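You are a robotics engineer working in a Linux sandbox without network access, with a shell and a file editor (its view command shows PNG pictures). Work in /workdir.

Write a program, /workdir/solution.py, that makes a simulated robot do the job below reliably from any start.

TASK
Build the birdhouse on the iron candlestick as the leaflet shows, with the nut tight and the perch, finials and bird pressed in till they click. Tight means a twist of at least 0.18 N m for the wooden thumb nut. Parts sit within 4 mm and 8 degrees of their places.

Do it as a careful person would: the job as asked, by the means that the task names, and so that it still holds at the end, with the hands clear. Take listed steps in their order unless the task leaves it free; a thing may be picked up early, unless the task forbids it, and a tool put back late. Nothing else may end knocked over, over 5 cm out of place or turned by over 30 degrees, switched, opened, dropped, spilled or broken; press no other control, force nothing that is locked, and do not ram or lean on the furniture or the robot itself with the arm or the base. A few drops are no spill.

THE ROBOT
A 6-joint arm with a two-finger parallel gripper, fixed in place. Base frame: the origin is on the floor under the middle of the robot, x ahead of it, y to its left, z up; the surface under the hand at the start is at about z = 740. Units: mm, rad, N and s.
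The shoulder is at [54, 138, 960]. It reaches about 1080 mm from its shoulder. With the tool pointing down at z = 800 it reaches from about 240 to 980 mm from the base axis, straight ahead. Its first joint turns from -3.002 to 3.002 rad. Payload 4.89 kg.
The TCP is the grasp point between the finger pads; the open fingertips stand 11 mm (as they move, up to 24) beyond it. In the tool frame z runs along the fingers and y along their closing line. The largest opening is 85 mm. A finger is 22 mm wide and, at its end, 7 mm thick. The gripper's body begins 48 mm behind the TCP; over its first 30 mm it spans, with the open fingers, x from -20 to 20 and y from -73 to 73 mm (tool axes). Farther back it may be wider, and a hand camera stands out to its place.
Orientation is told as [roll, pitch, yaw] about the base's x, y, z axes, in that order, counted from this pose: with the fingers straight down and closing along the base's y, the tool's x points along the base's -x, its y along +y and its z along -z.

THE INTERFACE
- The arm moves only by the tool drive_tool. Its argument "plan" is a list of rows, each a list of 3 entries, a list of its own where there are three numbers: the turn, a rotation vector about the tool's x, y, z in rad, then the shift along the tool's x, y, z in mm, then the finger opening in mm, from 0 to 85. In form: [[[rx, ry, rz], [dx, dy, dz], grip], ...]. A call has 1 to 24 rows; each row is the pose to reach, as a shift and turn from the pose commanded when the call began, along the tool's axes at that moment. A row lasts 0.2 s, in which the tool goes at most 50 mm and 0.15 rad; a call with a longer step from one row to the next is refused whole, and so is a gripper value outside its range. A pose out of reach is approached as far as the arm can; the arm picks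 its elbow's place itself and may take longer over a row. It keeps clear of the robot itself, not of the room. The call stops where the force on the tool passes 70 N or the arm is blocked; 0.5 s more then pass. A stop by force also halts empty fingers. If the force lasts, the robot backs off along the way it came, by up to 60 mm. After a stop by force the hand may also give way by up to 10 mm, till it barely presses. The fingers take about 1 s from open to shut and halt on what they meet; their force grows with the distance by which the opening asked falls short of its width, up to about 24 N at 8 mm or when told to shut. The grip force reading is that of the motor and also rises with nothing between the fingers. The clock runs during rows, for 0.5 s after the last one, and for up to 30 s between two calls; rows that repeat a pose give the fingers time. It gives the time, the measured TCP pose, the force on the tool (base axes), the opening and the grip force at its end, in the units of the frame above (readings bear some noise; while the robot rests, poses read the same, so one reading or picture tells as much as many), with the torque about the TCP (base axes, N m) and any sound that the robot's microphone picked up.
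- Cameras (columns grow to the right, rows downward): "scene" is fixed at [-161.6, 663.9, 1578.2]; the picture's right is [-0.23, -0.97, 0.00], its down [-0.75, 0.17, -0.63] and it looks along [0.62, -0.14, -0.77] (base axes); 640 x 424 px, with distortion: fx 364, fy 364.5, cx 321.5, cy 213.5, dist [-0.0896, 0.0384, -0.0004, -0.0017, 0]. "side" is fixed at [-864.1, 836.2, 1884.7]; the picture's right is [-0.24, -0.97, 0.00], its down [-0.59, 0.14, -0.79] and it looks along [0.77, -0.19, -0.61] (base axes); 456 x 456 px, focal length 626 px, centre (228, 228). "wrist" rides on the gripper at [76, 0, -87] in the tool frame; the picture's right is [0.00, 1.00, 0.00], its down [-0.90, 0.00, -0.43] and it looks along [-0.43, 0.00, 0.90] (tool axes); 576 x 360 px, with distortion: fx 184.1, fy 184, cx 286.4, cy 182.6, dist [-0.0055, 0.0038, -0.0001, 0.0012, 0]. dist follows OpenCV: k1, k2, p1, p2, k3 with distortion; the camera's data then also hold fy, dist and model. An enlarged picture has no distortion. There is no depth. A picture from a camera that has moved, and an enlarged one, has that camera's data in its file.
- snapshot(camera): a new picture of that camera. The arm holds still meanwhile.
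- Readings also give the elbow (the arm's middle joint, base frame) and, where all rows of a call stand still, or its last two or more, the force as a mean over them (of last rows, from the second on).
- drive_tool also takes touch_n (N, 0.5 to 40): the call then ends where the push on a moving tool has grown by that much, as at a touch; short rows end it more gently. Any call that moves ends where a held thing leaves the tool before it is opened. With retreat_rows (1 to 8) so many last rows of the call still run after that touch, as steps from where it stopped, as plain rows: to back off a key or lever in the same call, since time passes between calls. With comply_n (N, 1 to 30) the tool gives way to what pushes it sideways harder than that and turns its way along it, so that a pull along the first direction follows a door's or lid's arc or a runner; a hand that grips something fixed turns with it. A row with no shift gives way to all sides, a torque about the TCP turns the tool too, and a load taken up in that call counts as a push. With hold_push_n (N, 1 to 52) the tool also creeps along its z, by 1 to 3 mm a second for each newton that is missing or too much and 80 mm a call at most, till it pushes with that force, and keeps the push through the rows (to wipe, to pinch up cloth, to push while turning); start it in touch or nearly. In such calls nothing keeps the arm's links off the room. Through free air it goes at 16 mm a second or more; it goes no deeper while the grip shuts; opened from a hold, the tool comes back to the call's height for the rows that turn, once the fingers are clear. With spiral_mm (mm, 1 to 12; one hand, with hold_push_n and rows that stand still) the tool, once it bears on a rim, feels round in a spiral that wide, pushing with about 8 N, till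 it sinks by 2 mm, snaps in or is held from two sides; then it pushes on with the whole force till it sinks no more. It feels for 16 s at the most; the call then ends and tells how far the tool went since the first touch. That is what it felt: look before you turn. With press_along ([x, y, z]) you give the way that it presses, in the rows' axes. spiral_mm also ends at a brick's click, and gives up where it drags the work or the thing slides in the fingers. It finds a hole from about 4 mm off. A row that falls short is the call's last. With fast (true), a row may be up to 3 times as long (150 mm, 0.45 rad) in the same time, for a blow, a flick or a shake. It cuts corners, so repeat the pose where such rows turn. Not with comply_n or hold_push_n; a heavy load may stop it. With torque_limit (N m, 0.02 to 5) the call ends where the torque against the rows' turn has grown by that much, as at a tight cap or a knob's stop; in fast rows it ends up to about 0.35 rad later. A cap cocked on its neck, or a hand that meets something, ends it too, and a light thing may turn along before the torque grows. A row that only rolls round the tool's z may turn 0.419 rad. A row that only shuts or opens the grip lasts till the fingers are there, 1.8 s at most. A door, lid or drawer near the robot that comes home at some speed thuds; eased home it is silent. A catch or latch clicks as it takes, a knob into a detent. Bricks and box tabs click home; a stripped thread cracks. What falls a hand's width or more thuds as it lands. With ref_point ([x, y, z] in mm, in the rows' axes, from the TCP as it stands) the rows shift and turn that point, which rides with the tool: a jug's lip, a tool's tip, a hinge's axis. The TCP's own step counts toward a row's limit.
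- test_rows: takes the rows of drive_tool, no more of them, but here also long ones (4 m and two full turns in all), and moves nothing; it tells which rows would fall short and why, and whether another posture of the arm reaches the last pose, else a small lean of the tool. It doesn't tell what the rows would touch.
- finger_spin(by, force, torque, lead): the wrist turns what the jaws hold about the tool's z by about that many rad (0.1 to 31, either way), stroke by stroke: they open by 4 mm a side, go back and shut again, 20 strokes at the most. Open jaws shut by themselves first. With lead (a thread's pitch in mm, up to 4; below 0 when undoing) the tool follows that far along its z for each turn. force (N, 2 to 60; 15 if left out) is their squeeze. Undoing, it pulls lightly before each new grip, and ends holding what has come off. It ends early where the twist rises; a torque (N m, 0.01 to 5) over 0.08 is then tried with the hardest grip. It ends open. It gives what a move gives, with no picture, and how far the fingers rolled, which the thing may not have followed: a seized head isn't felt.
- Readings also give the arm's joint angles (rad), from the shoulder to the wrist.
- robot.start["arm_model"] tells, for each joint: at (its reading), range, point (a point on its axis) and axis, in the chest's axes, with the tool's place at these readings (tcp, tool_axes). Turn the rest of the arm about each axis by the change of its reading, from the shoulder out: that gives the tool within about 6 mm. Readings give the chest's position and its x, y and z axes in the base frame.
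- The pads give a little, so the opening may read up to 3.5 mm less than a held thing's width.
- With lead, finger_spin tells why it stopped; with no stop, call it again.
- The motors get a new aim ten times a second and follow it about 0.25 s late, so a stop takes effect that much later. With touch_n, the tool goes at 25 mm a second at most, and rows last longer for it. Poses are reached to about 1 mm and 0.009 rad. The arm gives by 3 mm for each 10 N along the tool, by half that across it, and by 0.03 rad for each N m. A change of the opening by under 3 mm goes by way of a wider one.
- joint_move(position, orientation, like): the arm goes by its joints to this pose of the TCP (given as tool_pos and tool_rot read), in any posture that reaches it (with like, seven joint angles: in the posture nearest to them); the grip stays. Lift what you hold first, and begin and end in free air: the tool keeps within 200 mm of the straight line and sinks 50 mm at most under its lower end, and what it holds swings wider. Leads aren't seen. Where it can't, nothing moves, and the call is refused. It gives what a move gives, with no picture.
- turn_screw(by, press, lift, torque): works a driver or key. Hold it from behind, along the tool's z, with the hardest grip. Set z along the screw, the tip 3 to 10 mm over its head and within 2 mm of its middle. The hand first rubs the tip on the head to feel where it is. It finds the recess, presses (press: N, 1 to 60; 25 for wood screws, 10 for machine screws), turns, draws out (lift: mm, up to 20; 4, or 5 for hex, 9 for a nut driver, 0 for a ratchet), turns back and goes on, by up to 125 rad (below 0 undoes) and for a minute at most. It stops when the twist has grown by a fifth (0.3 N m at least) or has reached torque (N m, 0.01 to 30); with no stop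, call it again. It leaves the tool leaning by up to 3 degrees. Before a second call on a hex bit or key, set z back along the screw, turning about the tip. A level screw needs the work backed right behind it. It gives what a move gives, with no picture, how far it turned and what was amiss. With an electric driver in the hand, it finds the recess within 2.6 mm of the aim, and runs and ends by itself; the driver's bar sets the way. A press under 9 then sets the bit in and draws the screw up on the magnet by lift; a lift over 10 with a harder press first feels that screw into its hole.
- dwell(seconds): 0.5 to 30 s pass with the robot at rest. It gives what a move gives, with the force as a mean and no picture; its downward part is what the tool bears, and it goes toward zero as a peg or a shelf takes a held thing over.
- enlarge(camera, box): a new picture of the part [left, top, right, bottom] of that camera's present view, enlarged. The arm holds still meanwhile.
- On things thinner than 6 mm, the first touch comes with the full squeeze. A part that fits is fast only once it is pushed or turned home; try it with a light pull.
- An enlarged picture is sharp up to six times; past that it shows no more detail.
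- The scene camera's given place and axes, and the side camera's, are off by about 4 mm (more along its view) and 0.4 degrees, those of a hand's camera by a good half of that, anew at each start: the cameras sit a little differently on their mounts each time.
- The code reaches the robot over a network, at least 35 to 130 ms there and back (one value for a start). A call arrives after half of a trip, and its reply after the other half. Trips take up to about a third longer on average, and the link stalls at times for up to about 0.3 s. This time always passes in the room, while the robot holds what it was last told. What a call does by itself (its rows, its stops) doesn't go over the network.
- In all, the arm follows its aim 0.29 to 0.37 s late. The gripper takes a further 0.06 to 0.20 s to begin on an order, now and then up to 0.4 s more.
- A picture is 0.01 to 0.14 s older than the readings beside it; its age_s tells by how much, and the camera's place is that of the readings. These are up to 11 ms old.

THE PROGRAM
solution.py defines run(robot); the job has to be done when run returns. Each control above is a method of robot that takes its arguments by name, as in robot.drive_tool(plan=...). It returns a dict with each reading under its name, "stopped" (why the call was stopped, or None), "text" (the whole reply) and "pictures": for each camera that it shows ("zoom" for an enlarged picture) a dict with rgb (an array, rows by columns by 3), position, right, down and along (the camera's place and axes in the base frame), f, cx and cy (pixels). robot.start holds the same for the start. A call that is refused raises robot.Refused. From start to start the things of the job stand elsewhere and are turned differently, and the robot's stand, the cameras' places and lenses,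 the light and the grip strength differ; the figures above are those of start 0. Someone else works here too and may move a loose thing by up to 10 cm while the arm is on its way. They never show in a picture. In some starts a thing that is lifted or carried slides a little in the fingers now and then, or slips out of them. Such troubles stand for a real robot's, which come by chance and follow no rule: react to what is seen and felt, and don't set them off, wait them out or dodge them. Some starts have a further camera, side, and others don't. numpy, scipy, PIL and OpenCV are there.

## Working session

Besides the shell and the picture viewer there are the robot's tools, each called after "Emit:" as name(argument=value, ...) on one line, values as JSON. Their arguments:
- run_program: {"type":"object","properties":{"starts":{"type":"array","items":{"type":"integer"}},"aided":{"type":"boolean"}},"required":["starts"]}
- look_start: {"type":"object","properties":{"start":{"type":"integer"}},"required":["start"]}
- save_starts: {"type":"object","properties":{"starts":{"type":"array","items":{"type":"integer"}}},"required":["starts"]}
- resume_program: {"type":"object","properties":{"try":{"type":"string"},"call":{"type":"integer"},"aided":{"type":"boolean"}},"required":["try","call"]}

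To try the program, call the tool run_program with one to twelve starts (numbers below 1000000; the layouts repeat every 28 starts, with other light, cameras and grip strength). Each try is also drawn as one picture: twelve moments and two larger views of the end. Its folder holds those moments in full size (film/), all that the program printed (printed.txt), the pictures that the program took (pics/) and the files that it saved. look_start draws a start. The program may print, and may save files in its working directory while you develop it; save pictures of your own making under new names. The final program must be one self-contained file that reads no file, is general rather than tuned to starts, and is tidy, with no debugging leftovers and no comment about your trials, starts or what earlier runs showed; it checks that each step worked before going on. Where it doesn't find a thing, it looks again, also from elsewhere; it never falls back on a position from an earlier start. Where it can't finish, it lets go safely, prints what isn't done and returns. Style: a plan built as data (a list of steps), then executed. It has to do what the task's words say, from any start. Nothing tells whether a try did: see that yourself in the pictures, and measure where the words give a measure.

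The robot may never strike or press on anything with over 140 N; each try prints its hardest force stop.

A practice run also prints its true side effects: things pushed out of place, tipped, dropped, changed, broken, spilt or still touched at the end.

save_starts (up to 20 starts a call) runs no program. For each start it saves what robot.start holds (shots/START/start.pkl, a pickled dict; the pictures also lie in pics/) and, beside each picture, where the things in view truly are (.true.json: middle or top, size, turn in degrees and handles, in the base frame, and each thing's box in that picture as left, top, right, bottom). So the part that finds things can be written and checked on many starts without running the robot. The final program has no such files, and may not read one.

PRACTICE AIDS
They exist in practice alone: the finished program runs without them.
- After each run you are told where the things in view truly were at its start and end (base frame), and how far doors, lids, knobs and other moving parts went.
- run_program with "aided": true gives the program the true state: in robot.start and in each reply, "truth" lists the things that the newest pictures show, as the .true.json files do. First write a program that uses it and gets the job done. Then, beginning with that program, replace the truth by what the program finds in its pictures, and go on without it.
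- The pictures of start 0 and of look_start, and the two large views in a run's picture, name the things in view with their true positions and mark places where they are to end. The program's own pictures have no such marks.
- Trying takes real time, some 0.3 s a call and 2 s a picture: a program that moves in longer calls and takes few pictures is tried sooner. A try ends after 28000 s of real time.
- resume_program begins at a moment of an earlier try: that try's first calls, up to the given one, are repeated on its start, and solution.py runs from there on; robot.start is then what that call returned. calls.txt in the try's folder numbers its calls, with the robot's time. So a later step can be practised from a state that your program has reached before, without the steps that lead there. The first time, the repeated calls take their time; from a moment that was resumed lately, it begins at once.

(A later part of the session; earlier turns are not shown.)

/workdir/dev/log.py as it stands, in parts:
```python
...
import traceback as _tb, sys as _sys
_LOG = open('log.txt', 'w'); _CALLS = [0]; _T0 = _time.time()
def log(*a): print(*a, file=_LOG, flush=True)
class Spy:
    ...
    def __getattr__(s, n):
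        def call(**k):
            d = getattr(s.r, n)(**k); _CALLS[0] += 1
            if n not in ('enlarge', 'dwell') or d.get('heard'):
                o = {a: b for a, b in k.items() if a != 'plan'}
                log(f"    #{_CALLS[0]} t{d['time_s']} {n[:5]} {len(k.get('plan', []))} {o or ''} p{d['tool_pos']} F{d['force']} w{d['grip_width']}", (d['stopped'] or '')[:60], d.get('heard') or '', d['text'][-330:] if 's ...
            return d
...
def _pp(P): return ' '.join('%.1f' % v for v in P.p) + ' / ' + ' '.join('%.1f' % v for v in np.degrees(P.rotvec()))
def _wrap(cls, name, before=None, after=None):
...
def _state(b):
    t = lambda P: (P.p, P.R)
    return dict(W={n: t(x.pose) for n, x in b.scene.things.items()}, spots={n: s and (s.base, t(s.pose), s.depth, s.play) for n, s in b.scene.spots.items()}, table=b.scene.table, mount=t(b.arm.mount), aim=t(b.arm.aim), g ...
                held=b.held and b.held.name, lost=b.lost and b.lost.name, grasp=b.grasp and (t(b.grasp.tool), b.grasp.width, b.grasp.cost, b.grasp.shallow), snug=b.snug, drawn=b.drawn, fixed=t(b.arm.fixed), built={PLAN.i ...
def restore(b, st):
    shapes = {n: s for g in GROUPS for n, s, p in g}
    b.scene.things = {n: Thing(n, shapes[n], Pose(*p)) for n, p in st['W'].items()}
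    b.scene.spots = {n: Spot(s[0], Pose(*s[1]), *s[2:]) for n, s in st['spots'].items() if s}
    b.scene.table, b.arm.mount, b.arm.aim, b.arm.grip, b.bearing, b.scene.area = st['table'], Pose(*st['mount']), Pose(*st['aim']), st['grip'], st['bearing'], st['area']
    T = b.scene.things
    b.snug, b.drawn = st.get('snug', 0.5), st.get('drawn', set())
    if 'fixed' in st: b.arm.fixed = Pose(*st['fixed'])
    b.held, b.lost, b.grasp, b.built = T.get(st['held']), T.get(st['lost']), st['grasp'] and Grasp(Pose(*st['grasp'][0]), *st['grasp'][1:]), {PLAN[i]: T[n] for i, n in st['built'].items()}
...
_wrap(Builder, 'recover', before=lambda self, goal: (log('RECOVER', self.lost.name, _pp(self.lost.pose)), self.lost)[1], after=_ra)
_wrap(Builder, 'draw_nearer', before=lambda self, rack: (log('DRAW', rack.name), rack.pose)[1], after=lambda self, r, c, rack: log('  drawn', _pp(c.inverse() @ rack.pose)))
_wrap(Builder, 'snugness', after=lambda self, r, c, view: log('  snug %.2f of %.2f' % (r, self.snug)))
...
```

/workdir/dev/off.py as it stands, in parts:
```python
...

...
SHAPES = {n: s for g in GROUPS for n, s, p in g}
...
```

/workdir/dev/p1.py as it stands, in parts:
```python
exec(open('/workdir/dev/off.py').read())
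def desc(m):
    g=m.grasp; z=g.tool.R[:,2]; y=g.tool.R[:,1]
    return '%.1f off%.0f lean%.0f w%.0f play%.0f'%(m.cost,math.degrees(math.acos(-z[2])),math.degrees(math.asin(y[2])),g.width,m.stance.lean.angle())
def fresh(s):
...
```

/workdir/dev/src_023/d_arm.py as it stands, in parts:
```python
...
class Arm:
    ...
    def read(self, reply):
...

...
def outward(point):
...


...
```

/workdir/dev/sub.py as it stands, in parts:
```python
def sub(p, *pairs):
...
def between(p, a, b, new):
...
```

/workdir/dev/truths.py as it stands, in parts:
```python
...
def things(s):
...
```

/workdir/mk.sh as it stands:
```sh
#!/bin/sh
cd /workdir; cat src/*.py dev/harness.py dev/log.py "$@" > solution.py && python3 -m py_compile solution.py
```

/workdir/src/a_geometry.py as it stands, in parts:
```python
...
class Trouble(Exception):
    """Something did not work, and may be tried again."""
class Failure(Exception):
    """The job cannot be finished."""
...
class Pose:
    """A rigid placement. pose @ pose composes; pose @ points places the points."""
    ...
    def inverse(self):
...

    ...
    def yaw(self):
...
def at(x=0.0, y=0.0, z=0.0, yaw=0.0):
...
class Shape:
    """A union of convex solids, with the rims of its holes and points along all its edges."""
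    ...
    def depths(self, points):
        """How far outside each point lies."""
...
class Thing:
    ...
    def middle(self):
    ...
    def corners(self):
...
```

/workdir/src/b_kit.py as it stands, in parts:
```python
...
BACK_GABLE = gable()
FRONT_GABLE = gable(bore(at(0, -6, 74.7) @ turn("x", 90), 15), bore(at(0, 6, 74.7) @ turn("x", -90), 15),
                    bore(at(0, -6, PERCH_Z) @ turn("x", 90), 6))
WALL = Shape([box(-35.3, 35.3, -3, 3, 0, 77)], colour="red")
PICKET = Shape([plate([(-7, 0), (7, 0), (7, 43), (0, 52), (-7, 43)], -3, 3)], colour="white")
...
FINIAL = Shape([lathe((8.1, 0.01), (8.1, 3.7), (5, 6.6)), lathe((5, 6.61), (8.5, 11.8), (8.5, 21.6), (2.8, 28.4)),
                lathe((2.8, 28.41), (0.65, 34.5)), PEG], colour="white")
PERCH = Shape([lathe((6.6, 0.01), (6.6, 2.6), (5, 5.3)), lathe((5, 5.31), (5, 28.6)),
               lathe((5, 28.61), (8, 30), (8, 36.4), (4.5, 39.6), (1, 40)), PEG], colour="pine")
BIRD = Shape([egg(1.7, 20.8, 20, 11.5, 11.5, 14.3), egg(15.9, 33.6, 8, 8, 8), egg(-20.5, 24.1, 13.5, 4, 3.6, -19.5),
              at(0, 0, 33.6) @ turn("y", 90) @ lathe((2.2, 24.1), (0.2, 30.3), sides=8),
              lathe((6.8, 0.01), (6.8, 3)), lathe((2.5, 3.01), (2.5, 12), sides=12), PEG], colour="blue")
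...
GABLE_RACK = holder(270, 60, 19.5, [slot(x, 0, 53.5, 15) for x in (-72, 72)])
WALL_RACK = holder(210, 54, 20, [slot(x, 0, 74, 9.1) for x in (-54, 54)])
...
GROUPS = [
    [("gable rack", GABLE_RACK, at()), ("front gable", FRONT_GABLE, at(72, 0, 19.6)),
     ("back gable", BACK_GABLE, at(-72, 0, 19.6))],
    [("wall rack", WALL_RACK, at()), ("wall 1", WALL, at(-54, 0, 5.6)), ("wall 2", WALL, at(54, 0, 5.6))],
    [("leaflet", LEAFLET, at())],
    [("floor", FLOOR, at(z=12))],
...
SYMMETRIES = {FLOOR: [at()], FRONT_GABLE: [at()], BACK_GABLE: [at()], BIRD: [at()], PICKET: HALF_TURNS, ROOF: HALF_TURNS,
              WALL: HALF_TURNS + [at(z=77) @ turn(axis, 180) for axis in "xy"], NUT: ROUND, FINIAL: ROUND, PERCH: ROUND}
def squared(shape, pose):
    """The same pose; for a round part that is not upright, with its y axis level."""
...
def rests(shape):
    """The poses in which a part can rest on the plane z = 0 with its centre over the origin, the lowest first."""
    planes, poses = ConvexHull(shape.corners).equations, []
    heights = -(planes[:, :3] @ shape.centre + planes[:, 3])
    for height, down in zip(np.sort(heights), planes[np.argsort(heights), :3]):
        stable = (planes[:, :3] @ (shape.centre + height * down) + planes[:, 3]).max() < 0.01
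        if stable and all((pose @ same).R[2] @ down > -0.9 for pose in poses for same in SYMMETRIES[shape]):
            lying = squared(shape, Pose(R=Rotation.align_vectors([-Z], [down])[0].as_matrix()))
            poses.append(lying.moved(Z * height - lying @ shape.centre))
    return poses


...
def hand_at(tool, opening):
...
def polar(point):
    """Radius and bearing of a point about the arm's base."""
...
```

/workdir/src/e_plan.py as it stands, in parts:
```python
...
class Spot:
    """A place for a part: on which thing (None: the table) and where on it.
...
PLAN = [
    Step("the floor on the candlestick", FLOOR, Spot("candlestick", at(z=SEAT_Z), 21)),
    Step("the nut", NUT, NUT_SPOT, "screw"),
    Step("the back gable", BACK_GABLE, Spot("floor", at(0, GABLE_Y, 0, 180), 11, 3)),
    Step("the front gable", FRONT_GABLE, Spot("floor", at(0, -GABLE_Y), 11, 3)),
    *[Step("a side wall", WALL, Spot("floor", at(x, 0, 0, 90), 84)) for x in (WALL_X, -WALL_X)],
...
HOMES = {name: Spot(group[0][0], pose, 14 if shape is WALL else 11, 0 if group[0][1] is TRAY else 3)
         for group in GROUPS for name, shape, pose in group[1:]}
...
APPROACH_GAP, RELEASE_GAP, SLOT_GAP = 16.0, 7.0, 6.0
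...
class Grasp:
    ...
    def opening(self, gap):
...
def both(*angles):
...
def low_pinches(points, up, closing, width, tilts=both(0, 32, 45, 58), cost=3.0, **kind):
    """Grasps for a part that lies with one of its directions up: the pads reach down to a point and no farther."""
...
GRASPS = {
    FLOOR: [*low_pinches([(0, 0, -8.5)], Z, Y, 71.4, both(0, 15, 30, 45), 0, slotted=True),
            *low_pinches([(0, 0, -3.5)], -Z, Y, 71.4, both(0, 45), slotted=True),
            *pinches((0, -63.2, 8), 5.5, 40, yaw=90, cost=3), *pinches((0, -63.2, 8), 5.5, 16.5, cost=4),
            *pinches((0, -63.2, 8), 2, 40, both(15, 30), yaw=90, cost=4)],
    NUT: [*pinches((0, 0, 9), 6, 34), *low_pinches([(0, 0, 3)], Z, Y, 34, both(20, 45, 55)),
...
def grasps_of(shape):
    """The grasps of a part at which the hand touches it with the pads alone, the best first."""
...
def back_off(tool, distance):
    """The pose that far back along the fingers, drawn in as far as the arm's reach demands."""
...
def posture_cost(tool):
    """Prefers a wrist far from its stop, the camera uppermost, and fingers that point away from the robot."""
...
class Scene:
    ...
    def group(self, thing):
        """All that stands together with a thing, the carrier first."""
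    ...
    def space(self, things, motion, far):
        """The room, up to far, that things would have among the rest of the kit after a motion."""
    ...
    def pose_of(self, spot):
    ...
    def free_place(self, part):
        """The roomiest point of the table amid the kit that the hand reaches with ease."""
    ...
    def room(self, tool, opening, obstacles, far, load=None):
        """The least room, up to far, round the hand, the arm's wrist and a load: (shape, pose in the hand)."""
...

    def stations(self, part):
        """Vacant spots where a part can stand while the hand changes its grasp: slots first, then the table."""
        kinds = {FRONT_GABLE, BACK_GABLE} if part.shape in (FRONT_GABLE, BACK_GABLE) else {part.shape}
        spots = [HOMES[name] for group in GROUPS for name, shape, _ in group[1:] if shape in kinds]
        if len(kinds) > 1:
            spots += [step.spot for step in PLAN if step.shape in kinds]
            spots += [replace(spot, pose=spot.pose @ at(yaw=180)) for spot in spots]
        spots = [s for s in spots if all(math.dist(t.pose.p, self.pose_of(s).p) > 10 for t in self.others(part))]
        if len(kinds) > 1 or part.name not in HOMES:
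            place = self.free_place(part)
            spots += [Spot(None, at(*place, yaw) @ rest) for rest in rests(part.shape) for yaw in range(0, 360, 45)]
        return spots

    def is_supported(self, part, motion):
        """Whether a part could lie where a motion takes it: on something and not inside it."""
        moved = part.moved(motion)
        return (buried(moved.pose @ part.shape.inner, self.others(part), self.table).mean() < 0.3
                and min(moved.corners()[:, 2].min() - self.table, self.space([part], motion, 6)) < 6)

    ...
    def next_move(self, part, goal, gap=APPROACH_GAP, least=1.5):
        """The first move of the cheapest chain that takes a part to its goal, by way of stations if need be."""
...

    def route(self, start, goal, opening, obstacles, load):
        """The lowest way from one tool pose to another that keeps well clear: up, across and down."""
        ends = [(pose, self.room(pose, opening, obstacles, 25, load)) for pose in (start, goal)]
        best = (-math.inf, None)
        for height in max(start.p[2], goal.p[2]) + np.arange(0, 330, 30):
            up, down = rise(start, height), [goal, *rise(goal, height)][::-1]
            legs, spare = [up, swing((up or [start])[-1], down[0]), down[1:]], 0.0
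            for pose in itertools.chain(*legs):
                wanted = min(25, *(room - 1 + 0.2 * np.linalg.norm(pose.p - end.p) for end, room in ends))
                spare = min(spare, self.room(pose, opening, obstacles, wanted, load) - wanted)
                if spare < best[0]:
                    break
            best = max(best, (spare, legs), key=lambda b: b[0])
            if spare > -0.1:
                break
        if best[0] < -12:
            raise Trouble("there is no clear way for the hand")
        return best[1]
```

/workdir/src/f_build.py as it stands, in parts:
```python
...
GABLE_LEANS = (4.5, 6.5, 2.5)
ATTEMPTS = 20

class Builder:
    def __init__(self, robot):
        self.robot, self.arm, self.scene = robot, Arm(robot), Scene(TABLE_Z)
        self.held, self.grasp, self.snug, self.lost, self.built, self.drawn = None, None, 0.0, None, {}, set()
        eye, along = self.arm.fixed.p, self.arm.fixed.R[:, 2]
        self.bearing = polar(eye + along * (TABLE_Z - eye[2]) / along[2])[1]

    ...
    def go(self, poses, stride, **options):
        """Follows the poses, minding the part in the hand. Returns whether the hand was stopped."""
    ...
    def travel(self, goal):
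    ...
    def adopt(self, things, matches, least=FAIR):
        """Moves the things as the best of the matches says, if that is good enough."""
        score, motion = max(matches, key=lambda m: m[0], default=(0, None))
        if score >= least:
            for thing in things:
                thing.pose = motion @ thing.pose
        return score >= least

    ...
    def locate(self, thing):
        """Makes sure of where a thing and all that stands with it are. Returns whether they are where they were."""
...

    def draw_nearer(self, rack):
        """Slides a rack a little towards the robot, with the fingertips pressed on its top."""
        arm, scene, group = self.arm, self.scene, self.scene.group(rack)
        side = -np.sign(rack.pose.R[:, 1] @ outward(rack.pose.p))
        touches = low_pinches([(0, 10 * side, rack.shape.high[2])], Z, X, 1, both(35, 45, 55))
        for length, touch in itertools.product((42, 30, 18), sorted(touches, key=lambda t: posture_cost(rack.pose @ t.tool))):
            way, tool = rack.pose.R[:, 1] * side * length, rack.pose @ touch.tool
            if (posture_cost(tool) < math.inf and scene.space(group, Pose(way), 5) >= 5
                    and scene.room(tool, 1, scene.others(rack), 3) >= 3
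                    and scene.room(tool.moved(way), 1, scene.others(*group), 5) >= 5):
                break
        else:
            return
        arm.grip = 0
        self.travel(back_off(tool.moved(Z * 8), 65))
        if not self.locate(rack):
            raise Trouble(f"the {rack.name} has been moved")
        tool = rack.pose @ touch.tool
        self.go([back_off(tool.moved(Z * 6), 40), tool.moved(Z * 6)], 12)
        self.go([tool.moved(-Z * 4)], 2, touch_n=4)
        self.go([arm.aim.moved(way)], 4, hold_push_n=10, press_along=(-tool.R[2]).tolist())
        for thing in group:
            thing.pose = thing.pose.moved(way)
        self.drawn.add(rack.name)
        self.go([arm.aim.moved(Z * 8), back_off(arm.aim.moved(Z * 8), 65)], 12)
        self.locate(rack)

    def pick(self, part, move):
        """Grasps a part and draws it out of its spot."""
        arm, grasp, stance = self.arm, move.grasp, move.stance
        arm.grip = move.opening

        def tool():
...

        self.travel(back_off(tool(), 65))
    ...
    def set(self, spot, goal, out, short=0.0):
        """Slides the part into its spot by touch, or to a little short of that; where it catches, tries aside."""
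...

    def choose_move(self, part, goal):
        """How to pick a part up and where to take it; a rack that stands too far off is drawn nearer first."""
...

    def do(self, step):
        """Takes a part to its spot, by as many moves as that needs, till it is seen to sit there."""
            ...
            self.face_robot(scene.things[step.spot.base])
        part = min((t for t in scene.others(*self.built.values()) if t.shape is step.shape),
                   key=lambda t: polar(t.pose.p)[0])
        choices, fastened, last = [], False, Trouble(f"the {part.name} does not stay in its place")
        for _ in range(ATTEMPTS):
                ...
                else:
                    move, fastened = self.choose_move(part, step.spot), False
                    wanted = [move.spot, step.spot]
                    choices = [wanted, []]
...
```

```bash
cd /workdir && cat > dev/p4.py <<'EOF'
__name__='x'
exec(open('/workdir/dev/p1.py').read())
# how low each grasp's hand comes for each rest, on a bare table
for name in sys.argv[1:]:
    sh=SHAPES[name]
    for r in rests(sh):
        rows=[]
        for g in grasps_of(sh):
            for same in SYMMETRIES[sh][:12]:
                T=r@same@g.tool
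                if T.R[2,2]<0.2:
                    low=min(hand_at(T,w).corners()[:,2].min() for w in (g.width,g.opening(16)))
                    rows.append((round(low,1),round(g.width),round(math.degrees(math.acos(-T.R[2,2]))),round(g.cost,1)))
        rows=sorted(set(rows),reverse=True)
        print(name,r.R[2].round(2),'z %.1f'%r.p[2],[x for x in rows if x[0]>0][:14],len(rows))
EOF
timeout 200 python3 -u dev/p4.py bird 'wall 1' 'picket 1' 'back gable' 'finial 1' perch; for d in runs/0*; do grep -l "left the tool" $d/log.txt 2>/dev/null; done | wc -l; grep -h "RECOVERED" runs/*/log.txt | awk '!s[$0]++' | head -50
```

```text
bird [ 0.05 -0.98 -0.19] z 15.0 [(np.float64(10.8), 14, 11, 6.0), (np.float64(3.5), 63, 56, 5.2), (np.float64(3.5), 63, 47, 6.2), (np.float64(3.5), 63, 43, 4.3), (np.float64(3.5), 63, 34, 5.2), (np.float64(3.4), 63, 21, 4.3), (np.float64(2.2), 63, 11, 3.5), (np.float64(0.5), 63, 56, 4.7), (np.float64(0.5), 63, 47, 5.7), (np.float64(0.5), 63, 43, 3.8), (np.float64(0.5), 63, 34, 4.7), (np.float64(0.4), 63, 21, 3.8)] 34
bird [ 0.05  0.98 -0.19] z 15.0 [(np.float64(10.8), 14, 11, 6.0), (np.float64(3.5), 63, 56, 5.2), (np.float64(3.5), 63, 47, 6.2), (np.float64(3.5), 63, 43, 4.3), (np.float64(3.5), 63, 34, 5.2), (np.float64(3.4), 63, 21, 4.3), (np.float64(2.2), 63, 11, 3.5), (np.float64(0.5), 63, 56, 4.7), (np.float64(0.5), 63, 47, 5.7), (np.float64(0.5), 63, 43, 3.8), (np.float64(0.5), 63, 34, 4.7), (np.float64(0.4), 63, 21, 3.8)] 34
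bird [0. 0. 1.] z 11.0 [(np.float64(30.6), 63, 32, 6.2), (np.float64(30.6), 63, 32, 5.7), (np.float64(27.1), 63, 45, 5.2), (np.float64(27.1), 63, 45, 4.7), (np.float64(24.4), 63, 58, 4.3), (np.float64(24.4), 63, 58, 3.8), (np.float64(22.8), 23, 0, 0.0), (np.float64(21.3), 23, 15, 0.2), (np.float64(20.4), 23, 8, 1.0), (np.float64(20.1), 23, 30, 0.7), (np.float64(18.9), 23, 17, 1.2), (np.float64(18.0), 23, 31, 1.7), (np.float64(17.3), 23, 16, 2.0), (np.float64(16.0), 23, 22, 2.2)] 23
wall 1 [-0. -1.  0.] z 3.0 [(np.float64(3.4), 71, 58, 8.2), (np.float64(3.4), 71, 58, 7.7), (np.float64(3.4), 71, 58, 7.2), (np.float64(3.4), 71, 45, 7.2), (np.float64(3.4), 71, 45, 6.7), (np.float64(3.4), 71, 45, 6.2), (np.float64(3.4), 71, 32, 6.3), (np.float64(3.4), 71, 32, 5.8), (np.float64(3.4), 71, 32, 5.3), (np.float64(3.4), 71, 0, 5.5), (np.float64(3.4), 71, 0, 5.0), (np.float64(3.4), 71, 0, 4.5), (np.float64(3.3), 77, 58, 9.2), (np.float64(3.3), 77, 58, 8.2)] 69
wall 1 [-1.  0.  0.] z 35.3 [(np.float64(51.7), 6, 15, 6.6), (np.float64(50.2), 6, 30, 4.9), (np.float64(49.0), 6, 45, 3.7), (np.float64(48.4), 6, 60, 2.7), (np.float64(46.9), 77, 32, 9.2), (np.float64(46.9), 77, 32, 8.7), (np.float64(43.4), 77, 45, 8.2), (np.float64(43.4), 77, 45, 7.7), (np.float64(40.7), 77, 58, 7.3), (np.float64(40.7), 77, 58, 6.8), (np.float64(37.2), 6, 54, 1.8), (np.float64(33.4), 6, 66, 1.2), (np.float64(31.7), 6, 54, 1.8), (np.float64(28.4), 6, 60, 2.7)] 95
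wall 1 [0. 0. 1.] z 0.0 [(np.float64(72.5), 6, 5, 3.7), (np.float64(71.2), 7, 10, 4.5), (np.float64(70.0), 7, 15, 5.4), (np.float64(68.7), 7, 20, 6.5), (np.float64(67.6), 7, 25, 7.7), (np.float64(56.9), 6, 30, 2.7), (np.float64(56.0), 6, 0, 0.8), (np.float64(56.0), 6, 0, 0.0), (np.float64(55.7), 71, 32, 8.2), (np.float64(55.7), 71, 32, 6.7), (np.float64(55.7), 6, 45, 3.7), (np.float64(55.1), 6, 60, 4.9), (np.float64(54.8), 6, 12, 0.9), (np.float64(54.8), 6, 12, 0.1)] 93
picket 1 [-0. -1.  0.] z 3.0 [(np.float64(3.3), 14, 58, 8.2), (np.float64(3.3), 14, 58, 7.7), (np.float64(3.3), 14, 58, 7.2), (np.float64(3.3), 14, 45, 7.2), (np.float64(3.3), 14, 45, 6.7), (np.float64(3.3), 14, 45, 6.2), (np.float64(3.3), 14, 32, 6.3), (np.float64(3.3), 14, 32, 5.8), (np.float64(3.3), 14, 32, 5.3), (np.float64(3.3), 14, 0, 5.5), (np.float64(3.3), 14, 0, 5.0), (np.float64(3.3), 14, 0, 4.5), (np.float64(1.8), 14, 58, 6.7), (np.float64(1.8), 14, 58, 6.2)] 52
picket 1 [-1.  0.  0.] z 7.0 [(np.float64(7.0), 6, 58, 7.2), (np.float64(7.0), 6, 58, 6.7), (np.float64(7.0), 6, 45, 6.2), (np.float64(7.0), 6, 45, 5.7), (np.float64(7.0), 6, 32, 5.3), (np.float64(7.0), 6, 32, 4.8), (np.float64(7.0), 6, 0, 4.5), (np.float64(7.0), 6, 0, 4.0), (np.float64(2.5), 6, 58, 6.2), (np.float64(2.5), 6, 58, 5.7), (np.float64(2.5), 6, 45, 5.2), (np.float64(2.5), 6, 45, 4.7), (np.float64(2.5), 6, 32, 4.3), (np.float64(2.5), 6, 32, 3.8)] 52
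picket 1 [0. 0. 1.] z 0.0 [(np.float64(29.3), 6, 15, 0.2), (np.float64(28.3), 6, 25, 0.5), (np.float64(28.0), 6, 0, 0.0), (np.float64(27.1), 6, 35, 1.0), (np.float64(26.9), 6, 45, 1.7), (np.float64(25.8), 6, 55, 2.5), (np.float64(22.3), 14, 50, 2.0), (np.float64(21.6), 14, 32, 7.2), (np.float64(21.6), 14, 32, 5.7), (np.float64(21.6), 6, 32, 6.7), (np.float64(21.6), 6, 32, 5.7), (np.float64(21.1), 14, 60, 2.9), (np.float64(18.1), 14, 45, 6.2), (np.float64(18.1), 14, 45, 4.7)] 70
back gable [0. 1. 0.] z 6.0 [(np.float64(12.8), 23, 58, 7.2), (np.float64(12.8), 23, 58, 6.7), (np.float64(12.8), 23, 58, 6.2), (np.float64(12.8), 23, 58, 5.7), (np.float64(12.8), 23, 45, 6.2), (np.float64(12.8), 23, 45, 5.7), (np.float64(12.8), 23, 45, 5.2), (np.float64(12.8), 23, 45, 4.7), (np.float64(12.8), 23, 32, 5.3), (np.float64(12.8), 23, 32, 4.8), (np.float64(12.8), 23, 32, 4.3), (np.float64(12.8), 23, 32, 3.8), (np.float64(12.8), 23, 0, 4.5), (np.float64(12.8), 23, 0, 4.0)] 74
back gable [-0. -1.  0.] z 11.0 [(np.float64(11.0), 50, 58, 7.2), (np.float64(11.0), 50, 58, 6.7), (np.float64(11.0), 50, 45, 6.2), (np.float64(11.0), 50, 45, 5.7), (np.float64(11.0), 50, 32, 5.3), (np.float64(11.0), 50, 32, 4.8), (np.float64(11.0), 50, 0, 4.5), (np.float64(7.0), 50, 58, 6.2), (np.float64(7.0), 50, 58, 5.7), (np.float64(7.0), 50, 45, 5.2), (np.float64(7.0), 50, 32, 4.3), (np.float64(7.0), 50, 32, 3.8), (np.float64(7.0), 50, 0, 3.5)] 56
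back gable [-1.  0.  0.] z 52.0 [(np.float64(72.4), 12, 14, 5.7), (np.float64(71.7), 12, 22, 4.8), (np.float64(70.7), 12, 30, 3.9), (np.float64(59.7), 12, 45, 2.7), (np.float64(59.1), 12, 60, 1.7), (np.float64(42.2), 12, 30, 5.9), (np.float64(40.4), 13, 50, 5.0), (np.float64(39.6), 13, 51, 5.8), (np.float64(39.1), 12, 60, 1.7), (np.float64(38.8), 13, 52, 6.7), (np.float64(38.7), 12, 75, 1.2), (np.float64(38.6), 12, 60, 0.7), (np.float64(38.1), 12, 45, 1.7), (np.float64(38.0), 14, 53, 7.8)] 85
back gable [1. 0. 0.] z 52.0 [(np.float64(72.4), 12, 14, 5.7), (np.float64(71.7), 12, 22, 4.8), (np.float64(70.7), 12, 30, 3.9), (np.float64(59.7), 12, 45, 2.7), (np.float64(59.1), 12, 60, 1.7), (np.float64(42.2), 12, 30, 5.9), (np.float64(40.4), 13, 50, 5.0), (np.float64(39.6), 13, 51, 5.8), (np.float64(39.1), 12, 60, 1.7), (np.float64(38.8), 13, 52, 6.7), (np.float64(38.7), 12, 75, 1.2), (np.float64(38.6), 12, 60, 0.7), (np.float64(38.1), 12, 45, 1.7), (np.float64(38.0), 14, 53, 7.8)] 85
back gable [-0.71  0.   -0.71] z 86.3 [(np.float64(81.6), 12, 15, 5.9), (np.float64(76.5), 12, 15, 3.7), (np.float64(75.9), 12, 45, 3.0), (np.float64(75.5), 23, 53, 6.2), (np.float64(72.9), 23, 60, 5.2), (np.float64(68.7), 23, 68, 4.3), (np.float64(64.4), 23, 68, 4.3), (np.float64(62.3), 50, 53, 7.2), (np.float64(62.3), 50, 53, 6.2), (np.float64(61.5), 12, 75, 3.7), (np.float64(60.2), 50, 53, 6.7), (np.float64(60.2), 50, 53, 5.7), (np.float64(59.5), 50, 60, 6.2), (np.float64(59.5), 50, 60, 5.2)] 65
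back gable [ 0.71  0.   -0.71] z 86.3 [(np.float64(81.6), 12, 15, 5.9), (np.float64(76.5), 12, 15, 3.7), (np.float64(75.9), 12, 45, 3.0), (np.float64(75.5), 23, 53, 7.2), (np.float64(72.9), 23, 60, 6.2), (np.float64(68.7), 23, 68, 5.3), (np.float64(64.4), 23, 68, 5.3), (np.float64(62.3), 50, 53, 7.2), (np.float64(62.3), 50, 53, 6.2), (np.float64(61.5), 12, 75, 3.7), (np.float64(60.2), 50, 53, 6.7), (np.float64(60.2), 50, 53, 5.7), (np.float64(59.5), 50, 60, 6.2), (np.float64(59.5), 50, 60, 5.2)] 65
back gable [0. 0. 1.] z 11.0 [(np.float64(125.4), 13, 5, 3.7), (np.float64(124.2), 13, 10, 4.5), (np.float64(123.5), 13, 21, 4.0), (np.float64(123.0), 13, 15, 5.4), (np.float64(122.3), 13, 22, 4.8), (np.float64(121.8), 13, 40, 5.0), (np.float64(121.7), 14, 20, 6.5), (np.float64(121.2), 13, 25, 5.8), (np.float64(120.9), 13, 41, 5.8), (np.float64(120.5), 14, 25, 7.7), (np.float64(120.0), 14, 28, 6.8), (np.float64(119.9), 13, 42, 6.7), (np.float64(118.9), 14, 44, 7.8), (np.float64(118.9), 14, 32, 8.0)] 73
finial 1 [ 1.   -0.    0.03] z 7.9 [(np.float64(4.5), 17, 60, 6.2), (np.float64(4.5), 17, 56, 6.2), (np.float64(4.5), 17, 47, 5.2), (np.float64(4.5), 17, 43, 5.2), (np.float64(4.5), 17, 34, 4.3), (np.float64(4.5), 17, 30, 4.3), (np.float64(4.2), 17, 2, 3.5), (np.float64(2.0), 17, 60, 5.7), (np.float64(2.0), 17, 56, 5.7), (np.float64(2.0), 17, 47, 4.7), (np.float64(2.0), 17, 43, 4.7), (np.float64(2.0), 17, 34, 3.8), (np.float64(2.0), 17, 30, 3.8), (np.float64(1.7), 17, 2, 3.0)] 96
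finial 1 [-0.  0. -1.] z 34.5 [(np.float64(8.1), 17, 32, 6.2), (np.float64(8.1), 17, 32, 5.7), (np.float64(4.6), 17, 45, 5.2), (np.float64(4.6), 17, 45, 4.7), (np.float64(1.9), 17, 58, 4.3), (np.float64(1.9), 17, 58, 3.8)] 12
5
RECOVERED found wall 1 at [524. 448. 749.] up [-0.15  0.99  0.04] in None
RECOVERED found wall 1 at [525. 448. 748.] up [ 0.18 -0.98  0.04] in None
RECOVERED found wall 1 at [525. 448. 748.] up [-0.16  0.99  0.06] in None
RECOVERED found wall 1 at [525. 448. 748.] up [-0.2   0.98  0.04] in None
RECOVERED found wall 1 at [525. 448. 749.] up [-0.17  0.98  0.05] in None
RECOVERED found wall 1 at [524. 448. 749.] up [-0.15  0.99  0.05] in None
RECOVERED found wall 1 at [524. 448. 748.] up [-0.11  0.99  0.04] in None
RECOVERED found wall 1 at [524. 448. 749.] up [-0.16  0.99  0.05] in None
RECOVERED found wall 1 at [525. 449. 747.] up [ 0.15 -0.99  0.04] in None
RECOVERED found wall 1 at [525. 448. 748.] up [-0.17  0.98  0.04] in None
RECOVERED found wall 1 at [524. 448. 749.] up [-0.15  0.99  0.03] in None
RECOVERED found wall 2 at [609. 602. 865.] up [0.   0.01 1.  ] in floor
RECOVERED found floor at [354. 492. 751.] up [ 0.05  0.1  -0.99] in None
RECOVERED found floor at [353. 492. 751.] up [-0.05 -0.1  -0.99] in None
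RECOVERED found floor at [353. 492. 750.] up [ 0.05  0.1  -0.99] in None
RECOVERED found floor at [354. 492. 750.] up [ 0.05  0.1  -0.99] in None
RECOVERED found floor at [354. 493. 750.] up [ 0.05  0.1  -0.99] in None
RECOVERED found floor at [353. 492. 751.] up [ 0.05  0.1  -0.99] in None
RECOVERED found nut at [288. 637. 748.] up [-0.01 -0.02  1.  ] in None
RECOVERED found back gable at [279. 637. 807.] up [-0.  0.  1.] in None
RECOVERED found back gable at [280. 640. 807.] up [0.   0.01 1.  ] in None
RECOVERED found back gable at [281. 640. 806.] up [-0.  0.  1.] in None
RECOVERED found picket 6 at [487. 463. 844.] up [ 0.  -0.1  1. ] in floor
RECOVERED found roof at [575. 506. 930.] up [0.   0.   0.99] in floor
RECOVERED found finial 1 at [622. 518. 987.] up [0.03 0.   0.96] in roof
RECOVERED found finial 2 at [526. 493. 987.] up [0.01 0.   0.96] in roof
RECOVERED found picket 6 at [673. 343. 773.] up [0.   0.01 1.  ] in picket rack
RECOVERED found picket 6 at [337. 695. 767.] up [-0.  0.  1.] in None
RECOVERED found wall 2 at [391. 607. 742.] up [0.04 1.   0.01] in None
RECOVERED found wall 2 at [392. 605. 742.] up [-0.03  1.    0.03] in None
RECOVERED found wall 2 at [391. 606. 742.] up [-0.   -1.    0.02] in None
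RECOVERED found wall 2 at [391. 606. 742.] up [-0.03  1.    0.03] in None
RECOVERED found wall 2 at [392. 606. 741.] up [-0.03  1.    0.02] in None
RECOVERED found wall 2 at [391. 607. 742.] up [-0.04 -1.    0.01] in None
RECOVERED found wall 2 at [391. 606. 742.] up [0.05 1.   0.  ] in None
RECOVERED found wall 2 at [392. 605. 742.] up [-0.    1.    0.02] in None
RECOVERED found wall 2 at [392. 607. 741.] up [0.04 1.   0.01] in None
RECOVERED found wall 2 at [392. 606. 741.] up [ 0.03 -1.    0.02] in None
RECOVERED found wall 2 at [391. 606. 742.] up [0.04 1.   0.  ] in None
RECOVERED found wall 2 at [392. 606. 741.] up [-0.03  1.    0.01] in None
RECOVERED found wall 2 at [392. 606. 741.] up [0.   1.   0.01] in None
RECOVERED found wall 2 at [391. 606. 741.] up [-0.02  1.    0.01] in None
RECOVERED found wall 2 at [392. 607. 742.] up [0.03 1.   0.01] in None
RECOVERED found wall 2 at [391. 606. 742.] up [-0.02  1.    0.02] in None
RECOVERED found wall 2 at [391. 606. 742.] up [-0.05 -1.    0.01] in NoneTraceback (most recent call last):
  File "/workdir/dev/p4.py", line 13, in <module>
    rows.append((round(low,1),round(g.width),round(math.degrees(math.acos(-T.R[2,2]))),round(g.cost,1)))
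                                                                ~~~~~~~~~^^^^^^^^^^^
ValueError: math domain error
```

```bash
cd /workdir && for d in runs/01[6-9]* runs/02*; do if [ -f $d/log.txt ]; then n=$(grep -c "^PICK" $d/log.txt); echo "$d picks $n steps $(grep -c '^STEP' $d/log.txt) | $(awk '/^PICK/{p=$2" "$3; k++} /left the tool/{print "drop:"p"(pick "k")"}' $d/log.txt | tr '\n' ' ')"; fi; done
```

```text
runs/018_start1 picks 1 steps 1 | 
runs/018_start2 picks 8 steps 7 | 
runs/018_start3 picks 4 steps 4 | 
runs/019_start1 picks 17 steps 17 | 
runs/019_start2 picks 7 steps 7 | 
runs/019_start3 picks 10 steps 10 | 
runs/019_start5 picks 3 steps 2 | 
runs/019_start6 picks 19 steps 4 | drop:front gable(pick 13) 
runs/019_start7 picks 3 steps 3 | drop:back gable(pick 3) 
runs/019_start8 picks 3 steps 2 | 
runs/019_start9 picks 0 steps 0 | 
runs/020_start2 picks 0 steps 0 | 
runs/021_start2 picks 0 steps 0 | 
runs/022_start3 picks 8 steps 0 | drop:perch ->(pick 2) 
runs/022_start5 picks 8 steps 0 | 
runs/022_start6 picks 8 steps 0 | 
runs/022_start7 picks 0 steps 0 | 
runs/023_start0 picks 5 steps 5 | 
runs/023_start2 picks 17 steps 10 | 
runs/023_start3 picks 1 steps 1 | drop:floor ->(pick 1) 
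runs/023_start4 picks 8 steps 4 | 
runs/023_start5 picks 19 steps 17 | 
runs/023_start6 picks 22 steps 17 | 
runs/023_start7 picks 14 steps 8 | drop:picket 6(pick 11) 
runs/023_start8 picks 6 steps 5 | 
```

```bash
cd /workdir && cat dev/sub.py && cat > /tmp/ed.py <<'EOF'
exec(open('dev/sub.py').read())
K,P,B='src/b_kit.py','src/e_plan.py','src/f_build.py'
between(K,'''    for height, down in zip(np.sort(heights)''','''        if stable and all(''','''    for height, down in zip(np.sort(heights), planes[np.argsort(heights), :3]):
        foot = shape.corners[(shape.corners - shape.centre) @ down > height - 0.01] - shape.centre
        lying = squared(shape, Pose(R=Rotation.align_vectors([-Z], [down])[0].as_matrix()))
        stable = ConvexHull((lying @ foot)[:, :2]).equations[:, 2].max() < -0.04 * height
''')
sub(K,'''            lying = squared(shape, Pose(R=Rotation.align_vectors([-Z], [down])[0].as_matrix()))
            poses.append''','''            poses.append''')
between(P,'''    def stations(self, part):''','''    def is_supported(''','''    def stations(self, part):
        """Vacant spots where a part can stand while the hand changes its grasp: slots first, then the table."""
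        kin = next((kin for kin in (GABLES, (PERCH, FINIAL, BIRD)) if part.shape in kin), [part.shape])
        spots = [HOMES[name] for group in GROUPS for name, shape, _ in group[1:] if shape in kin]
        spots += [step.spot for step in PLAN if step.shape in kin and kin is GABLES]
        yaws = [180] if kin is GABLES else range(60, 360, 60) if part.shape is BIRD else []
        spots += [replace(spot, pose=spot.pose @ at(yaw=yaw)) for spot in spots for yaw in yaws]
        place = self.free_place(part)
        return [s for s in spots if self.is_vacant(s, part)] + [
            Spot(None, at(*place, yaw) @ rest) for rest in rests(part.shape) for yaw in range(0, 360, 45)]

    def is_vacant(self, spot, part):
        return all(math.dist(t.pose.p, self.pose_of(spot).p) > 10 for t in self.others(part) if t.name != spot.base)

''')
sub(K,'''WALL = Shape(''','''GABLES = (BACK_GABLE, FRONT_GABLE)
WALL = Shape(''')
sub(P,'''    def route(self, start''','''    def pressing(self, things, points, way):
        """The handiest tool pose with the shut fingertips on one of the points of some things, to drag them a way."""
        touches = [touch for yaw in range(0, 180, 20)
                   for touch in low_pinches(points, Z, at(yaw=yaw) @ Y, 1, both(0, 30, 45, 58))]
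        others = self.others(*things)
        costs = [touch.cost + posture_cost(touch.tool) + posture_cost(touch.tool.moved(way)) for touch in touches]
        for tool in (touches[i].tool for i in np.argsort(costs) if costs[i] < math.inf):
            if (all(self.room(tool.moved(way * share), 1, others, 3) >= 3 for share in (0, 1, 0.5, 0.25, 0.75))
                    and self.room(tool.moved(Z * 4), 1, things, 1.5) >= 1.5
                    and self.room(back_off(tool.moved(Z * 6), 40), 1, self.others(), 5) >= 5):
                return tool
        return None

    def nearer(self, rack):
        """How to drag a rack a little towards the robot: the tool's pose and its way."""
        side = -np.sign(rack.pose.R[:, 1] @ outward(rack.pose.p))
        for way in (rack.pose.R[:, 1] * side * length for length in (42, 30, 18)):
            tool = self.pressing(self.group(rack), [rack.pose @ (0, 10 * side, rack.shape.high[2])], way)
            if tool and self.space(self.group(rack), Pose(way), 5) >= 5:
                return tool, way
        return None

    def into_the_open(self, part):
        """How to drag a loose part to where there is more room round it and the hand reaches it more easily."""
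        area, centre = ConvexHull(self.area).equations, part.pose @ part.shape.centre

        def merit(way):
            outside = max(0, (area @ np.r_[(centre + way)[:2], 1]).max())
            return (self.space([part], Pose(way), 50) - max(0, polar(centre + way)[0] - 780) / 3 - outside / 2
                    - np.linalg.norm(way) / 20)

        points = [centre, *sorted(part.pose @ part.shape.inner, key=lambda p: math.dist(p[:2], centre[:2]))[4::9]]
        columns = [point + np.arange(0, 60, 0.5)[:, None] * Z for point in points]
        tops = [top for column in columns for top in column[part.shape.depths(part.pose.inverse() @ column) < 0][-1:]]
        touching, ways = min(0, self.space([part], Pose(Z * 2), 1)), []
        for heading in (at(yaw=yaw) @ X for yaw in range(0, 360, 20)):
            free = itertools.takewhile(lambda d: self.space([part], Pose(heading * d + Z * 2), 1) > touching - 0.5,
                                       range(5, 165, 5))
            ways += [heading * length for length in free if length % 20 == 0]
        for way in sorted(ways, key=merit, reverse=True)[:25]:
            tool = self.pressing([part], tops, way)
            if tool:
                return tool, way
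        return None

    def route(self, start''')
between(B,'''    def draw_nearer(self, rack):''','''    def pick(self, part, move):''','''    def drag(self, thing, tool, way):
        """Slides a thing, and all that stands in it, over the table with the fingertips pressed on its top."""
        arm, hold = self.arm, thing.pose.inverse() @ tool
        arm.grip = 0
        self.travel(back_off(tool.moved(Z * 8), 65))
        if not self.locate(thing):
            raise Trouble(f"the {thing.name} has been moved")
        self.drags[thing.name] += 1
        tool = thing.pose @ hold
        self.go([back_off(tool.moved(Z * 6), 40), tool.moved(Z * 6)], 12)
        if self.go([tool.moved(-Z * 5)], 2, touch_n=3):
            force = 4 if thing.shape in GRASPS else 10
            self.go([arm.aim.moved(way)], 4, hold_push_n=force, press_along=(-tool.R[2]).tolist())
            for moved in self.scene.group(thing):
                moved.pose = moved.pose.moved((arm.tool.p - tool.p) * (1, 1, 0))
        above = np.r_[arm.aim.p[:2], max(arm.aim.p[2], tool.p[2]) + 8]
        self.go([Pose(above, tool.R), back_off(Pose(above, tool.R), 65)], 12)

''')
between(B,'''    def choose_move(self, part, goal):''','''    def do(self, step):''','''    def parts_for(self, step):
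        """The parts that would do for a step: one that has left its place first, then the nearest."""
        return sorted((t for t in self.scene.others(*self.built.values()) if t.shape is step.shape),
                      key=lambda t: (self.scene.spots.get(t.name) is HOMES.get(t.name), polar(t.pose.p)[0]))

    def choose_move(self, step):
        """Which part to pick up, how, and where to take it. What the hand cannot get at is dragged nearer first."""
        scene, parts = self.scene, self.parts_for(step)
        move, carrier = scene.next_move(parts[0], step.spot), scene.carrier(parts[0])
        if (not move or move.grasp.shallow) and carrier.shape in (GABLE_RACK, WALL_RACK):
            how = not self.drags[carrier.name] and scene.nearer(carrier)
            if how:
                self.drag(carrier, *how)
                self.locate(carrier)
                move = scene.next_move(parts[0], step.spot)
        for part in parts if scene.is_vacant(step.spot, step) else parts[:1]:
            move = (move or (part is not parts[0] and scene.next_move(part, step.spot))
                    or scene.next_move(part, step.spot, RELEASE_GAP, 0.5))
            if move:
                return part, move
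        how = carrier is parts[0] and scene.into_the_open(carrier)
        if self.drags[parts[0].name] >= DRAGS:
            raise Failure(f"the hand cannot get at the {parts[0].name}")
        if how:
            self.drag(carrier, *how)
        else:
            self.drags[parts[0].name] += 2
        self.lost = parts[0]
        raise Trouble(f"the hand cannot get at the {parts[0].name}")

''')
sub(B,'scene.is_vacant(step.spot, step)','scene.is_vacant(step.spot)')
sub(P,'''    def is_vacant(self, spot, part):
        return all(math.dist(t.pose.p, self.pose_of(spot).p) > 10 for t in self.others(part) if t.name != spot.base)''','''    def is_vacant(self, spot, part=None):
        return all(math.dist(t.pose.p, self.pose_of(spot).p) > 10 for t in self.others(part) if t.name != spot.base)''')
sub(B,'''        part = min((t for t in scene.others(*self.built.values()) if t.shape is step.shape),
                   key=lambda t: polar(t.pose.p)[0])
''','''        part = self.parts_for(step)[0]
''','''                    move, fastened = self.choose_move(part, step.spot), False
''','''                    (part, move), fastened = self.choose_move(step), False
''','''self.held, self.grasp, self.snug, self.lost, self.built, self.drawn = None, None, 0.0, None, {}, set()''','''self.held, self.grasp, self.snug, self.lost = None, None, 0.0, None
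        self.built, self.drags = {}, collections.Counter()''','ATTEMPTS = 20','ATTEMPTS, DRAGS = 20, 6')
L='dev/log.py'
sub(L,'drawn=b.drawn','drags=b.drags',"b.snug, b.drawn = st.get('snug', 0.5), st.get('drawn', set())","b.snug, b.drags = st.get('snug', 0.5), st.get('drags', collections.Counter(st.get('drawn', ())))",
"""_wrap(Builder, 'draw_nearer', before=lambda self, rack: (log('DRAW', rack.name), rack.pose)[1], after=lambda self, r, c, rack: log('  drawn', _pp(c.inverse() @ rack.pose)))""",
"""_wrap(Builder, 'drag', before=lambda self, t, tool, way: (log('DRAG', t.name, way.round(), 'off %.0f' % math.degrees(math.acos(min(1, -tool.R[2, 2])))), print(f'#{_CALLS[0]} drag', t.name, way[:2].round())))""",
"""            d = getattr(s.r, n)(**k); _CALLS[0] += 1
""","""            if _time.time() - _T0 > _CAP[0]: raise SystemError('real time cap')
            d = getattr(s.r, n)(**k); _CALLS[0] += 1
""","_CALLS = [0];","_CALLS = [0]; _CAP = [3300];",
"math.acos(-z[2])","math.acos(min(1, -z[2]))")
sub('dev/p1.py',"math.acos(-z[2])","math.acos(min(1,-z[2]))")
sub('dev/off.py',"    return sc","    sc.area = st['area']\n    return sc")
EOF
python3 /tmp/ed.py && ./mk.sh && cat > dev/p3.py <<'EOF'
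__name__='x'
exec(open('/workdir/dev/p1.py').read())
rng=np.random.default_rng(int(sys.argv[1]))
stats=collections.defaultdict(list)
def solve(S,t,spot):
    out=[]
    for n in range(8):
        m=S.next_move(t,spot) or S.next_move(t,spot,RELEASE_GAP,0.5)
        if not m:
            how=S.into_the_open(t)
            if not how: out.append('NONE'); return out
            out.append('drag %s'%how[1][:2].round()); t.pose=t.pose.moved(how[1]); continue
        out.append(desc(m)+('' if m.spot is spot else '>'+(m.spot.base or 'T'+str(m.spot.pose.R[2].round(1)))))
        t.pose=S.pose_of(m.spot); S.spots[t.name]=m.spot
        if m.spot is spot: return out
    return out+['NONE']
for s in map(int,sys.argv[2:]):
    S=fresh(s); done=set()
    for k,st in enumerate(PLAN):
        t=min([t for t in S.things.values() if t.shape is st.shape and t.name not in done],key=lambda t:polar(t.pose.p)[0])
        home=t.pose
        if k in (2,4,6,7,14,16):
          for ri,r in enumerate(rests(t.shape)[:2 if k in (2,16) else 1]):
            for _ in range(200):
                p=home.p[:2]+rng.normal(0,45,2)
                t.pose=at(*p,S.table,home.yaw()+rng.normal(0,25)+180*rng.integers(2) if k<6 else rng.uniform(0,360))@r
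                if S.space([t],Pose(),1)>=0.9: break
            else: continue
            S.spots[t.name]=None; t0=_time.time(); gap=S.space([t],Pose(),30); rad=polar(t.middle())[0]
            out=solve(S,t,st.spot)
            stats[t.name.rstrip(' 123456'),tuple(r.R[2].round(1).tolist())].append(len(out) if out[-1]!='NONE' else 0)
            if out[-1]=='NONE' or _time.time()-t0>25 or len(out)>2: print(s,t.name,r.R[2].round(1),'gap %.0f rad %.0f t%.0f'%(gap,rad,_time.time()-t0),out,flush=True)
        t.pose=S.pose_of(st.spot); S.spots[t.name]=st.spot; done.add(t.name)
for k,v in stats.items(): print(k,v)
EOF
timeout 100 python3 -u dev/p1.py 1; (timeout 480 python3 -u dev/p3.py 0 0 1 2 > /tmp/a.txt 2>&1 & timeout 480 python3 -u dev/p3.py 1 4 6 7 > /tmp/b.txt 2>&1; wait); cat /tmp/a.txt /tmp/b.txt
```

```text
def sub(p, *pairs):
    s=open(p).read()
    for a,b in zip(pairs[::2],pairs[1::2]):
        assert s.count(a)==1,(p,a,s.count(a))
        s=s.replace(a,b)
    open(p,'w').write(s)
def between(p, a, b, new):
    s=open(p).read(); i=s.index(a); j=s.index(b,i); open(p,'w').write(s[:i]+new+s[j:])
front gable 356 302 [(0.0, 1.0, 0.0), (-0.0, -1.0, 0.0), (-1.0, 0.0, 0.0), (1.0, 0.0, 0.0), (-0.7, 0.0, -0.7), (0.7, 0.0, -0.7), (0.0, 0.0, 1.0)]
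back gable 356 302 [(0.0, 1.0, 0.0), (-0.0, -1.0, 0.0), (-1.0, 0.0, 0.0), (1.0, 0.0, 0.0), (-0.7, 0.0, -0.7), (0.7, 0.0, -0.7), (0.0, 0.0, 1.0)]
wall 1 210 210 [(-0.0, -1.0, 0.0), (-1.0, 0.0, 0.0), (0.0, 0.0, 1.0)]
floor 32 32 [(0.0, 0.0, 1.0), (-0.0, -0.1, -1.0), (-1.0, 0.0, 0.0), (1.0, 0.0, 0.0), (0.0, 1.0, 0.0), (-0.0, -1.0, 0.0)]
roof 44 44 [(0.8, 0.0, -0.6), (-0.0, 0.0, -1.0), (0.0, 0.0, 1.0), (-0.0, -1.0, 0.0)]
picket 1 170 170 [(-0.0, -1.0, 0.0), (-1.0, 0.0, 0.0), (0.0, 0.0, 1.0)]
perch 40 38 [(-0.0, 0.0, -1.0), (0.0, 0.0, 1.0)]
finial 1 42 42 [(0.0, 0.0, 1.0)]
bird 110 110 [(0.0, -1.0, -0.2), (0.0, 1.0, -0.2), (0.0, 0.0, 1.0)]
nut 30 30 [(0.0, 0.0, 1.0), (-0.0, 0.0, -1.0)]
1 t7 back gable via floor: 7.0 off20 lean-20 w14 play0 | front gable: 6.7 off20 lean-20 w14 play0 | picket 1: 3.0 off25 lean0 w6 play0 | picket 4: 3.1 off25 lean-0 w6 play0
0 back gable [-0. -1.  0.] gap 17 rad 925 t23 ['drag [ 123. -103.]', '5.0 off58 lean0 w50 play0>T[ 0. -1.  0.]', '6.7 off122 lean0 w50 play0>T[-0.7  0.  -0.7]', '8.0 off76 lean-0 w12 play0']
0 perch [-0.  0. -1.] gap 4 rad 750 t7 ['drag [-120.    0.]', 'drag [  3. -20.]', 'drag [ 10. -17.]', 'drag [-10.  17.]', 'drag [ 10. -17.]', 'drag [-10.  17.]', 'drag [ 10. -17.]', 'drag [-10.  17.]', 'NONE']
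1 back gable [-0. -1.  0.] gap 7 rad 951 t12 ['4.9 off58 lean0 w50 play0>T[ 0. -1.  0.]', '7.0 off122 lean0 w50 play0>T[-0.7  0.  -0.7]', '7.4 off68 lean0 w12 play0']
1 perch [-0.  0. -1.] gap 25 rad 801 t7 ['drag [ 123. -103.]', 'drag [40.  0.]', 'drag [20.  0.]', 'drag [20.  0.]', 'drag [20.  0.]', 'drag [20.  0.]', 'drag [-15.  13.]', 'drag [-19.   7.]', 'NONE']
2 back gable [-0. -1.  0.] gap 4 rad 991 t6 ['drag [56. 21.]', 'drag [-15.  13.]', 'drag [ 15. -13.]', 'drag [-15.  13.]', 'drag [ 15. -13.]', 'drag [-15.  13.]', 'drag [ 15. -13.]', 'drag [-15.  13.]', 'NONE']
2 perch [-0.  0. -1.] gap 30 rad 705 t7 ['drag [150. -55.]', 'drag [31. 26.]', 'drag [20.  0.]', 'drag [20.  0.]', 'drag [20.  0.]', 'drag [20.  0.]', 'drag [20.  0.]', 'drag [-15.  13.]', 'NONE']
2 bird [ 0.   1.  -0.2] gap 13 rad 746 t3 ['6.4 off90 lean-0 w14 play0>T[ 0.   1.  -0.2]', '6.2 off58 lean-0 w63 play0>tray', '0.2 off0 lean0 w23 play0']
('back gable', (0.0, 1.0, 0.0)) [2, 1, 1]
('back gable', (-0.0, -1.0, 0.0)) [4, 3, 0]
('wall', (-0.0, -1.0, 0.0)) [2, 2, 2]
('perch', (-0.0, 0.0, -1.0)) [0, 0, 0]
('picket', (-0.0, -1.0, 0.0)) [1, 1, 2]
('finial', (0.0, 0.0, 1.0)) [1, 1, 1]
('bird', (0.0, -1.0, -0.2)) [1, 2, 1]
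('bird', (0.0, 1.0, -0.2)) [2, 2, 3]
4 back gable [-0. -1.  0.] gap 7 rad 1037 t16 ['drag [150. -55.]', 'drag [ 123. -103.]', '4.0 off90 lean0 w50 play0>T[-0.7  0.  -0.7]', '4.6 off122 lean0 w23 play0>T[-1.  0.  0.]', '2.9 off30 lean0 w12 play0']
4 perch [-0.  0. -1.] gap 30 rad 852 t6 ['drag [-20. -35.]', 'drag [-19.  -7.]', 'drag [ -7. -39.]', 'drag [ 7. 39.]', 'drag [ -7. -39.]', 'drag [ 7. 39.]', 'drag [ -7. -39.]', 'drag [ 7. 39.]', 'NONE']
6 back gable [0. 1. 0.] gap 1 rad 1086 t2 ['NONE']
6 back gable [-0. -1.  0.] gap 5 rad 873 t15 ['drag [-50. -87.]', '3.5 off90 lean0 w50 play0>T[ 0. -1.  0.]', '6.8 off122 lean0 w50 play0>T[ 0.7  0.  -0.7]', '7.5 off68 lean0 w12 play0>floor', '1.0 off0 lean0 w12 play0']
6 wall 1 [-0. -1.  0.] gap 3 rad 831 t23 ['10.5 off90 lean90 w77 play0>T[ 0. -1.  0.]', '8.8 off32 lean0 w71 play0>wall rack', '0.9 off0 lean0 w6 play0']
6 perch [-0.  0. -1.] gap 30 rad 828 t7 ['drag [  80. -139.]', 'drag [100.   0.]', 'drag [20.  0.]', 'drag [20.  0.]', 'drag [-19.   7.]', 'drag [-15.  13.]', 'drag [-10. -17.]', 'drag [20.  0.]', 'NONE']
7 back gable [-0. -1.  0.] gap 30 rad 1146 t2 ['NONE']
7 perch [-0.  0. -1.] gap 24 rad 860 t6 ['drag [  21. -118.]', 'drag [19. -7.]', 'drag [-15.  13.]', 'drag [ 15. -13.]', 'drag [-15.  13.]', 'drag [ 15. -13.]', 'drag [-15.  13.]', 'drag [ 15. -13.]', 'NONE']
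7 bird [ 0.  -1.  -0.2] gap 3 rad 973 t2 ['drag [ 31. -26.]', 'drag [19. -7.]', 'drag [ -28. -158.]', '8.5 off135 lean0 w63 play0>T[ 0.  -1.  -0.2]', '6.1 off90 lean0 w63 play0']
7 bird [ 0.   1.  -0.2] gap 30 rad 885 t3 ['drag [-50. -87.]', 'drag [-19.   7.]', 'drag [-15. -13.]', '6.4 off58 lean-0 w63 play0>tray', '0.3 off0 lean0 w23 play0']
('back gable', (0.0, 1.0, 0.0)) [1, 0, 1]
('back gable', (-0.0, -1.0, 0.0)) [5, 5, 0]
('wall', (-0.0, -1.0, 0.0)) [2, 3, 2]
('perch', (-0.0, 0.0, -1.0)) [0, 0, 0]
('picket', (-0.0, -1.0, 0.0)) [2, 1, 1]
('finial', (0.0, 0.0, 1.0)) [1, 1, 1]
('bird', (0.0, -1.0, -0.2)) [1, 2, 5]
('bird', (0.0, 1.0, -0.2)) [2, 2, 5]
```

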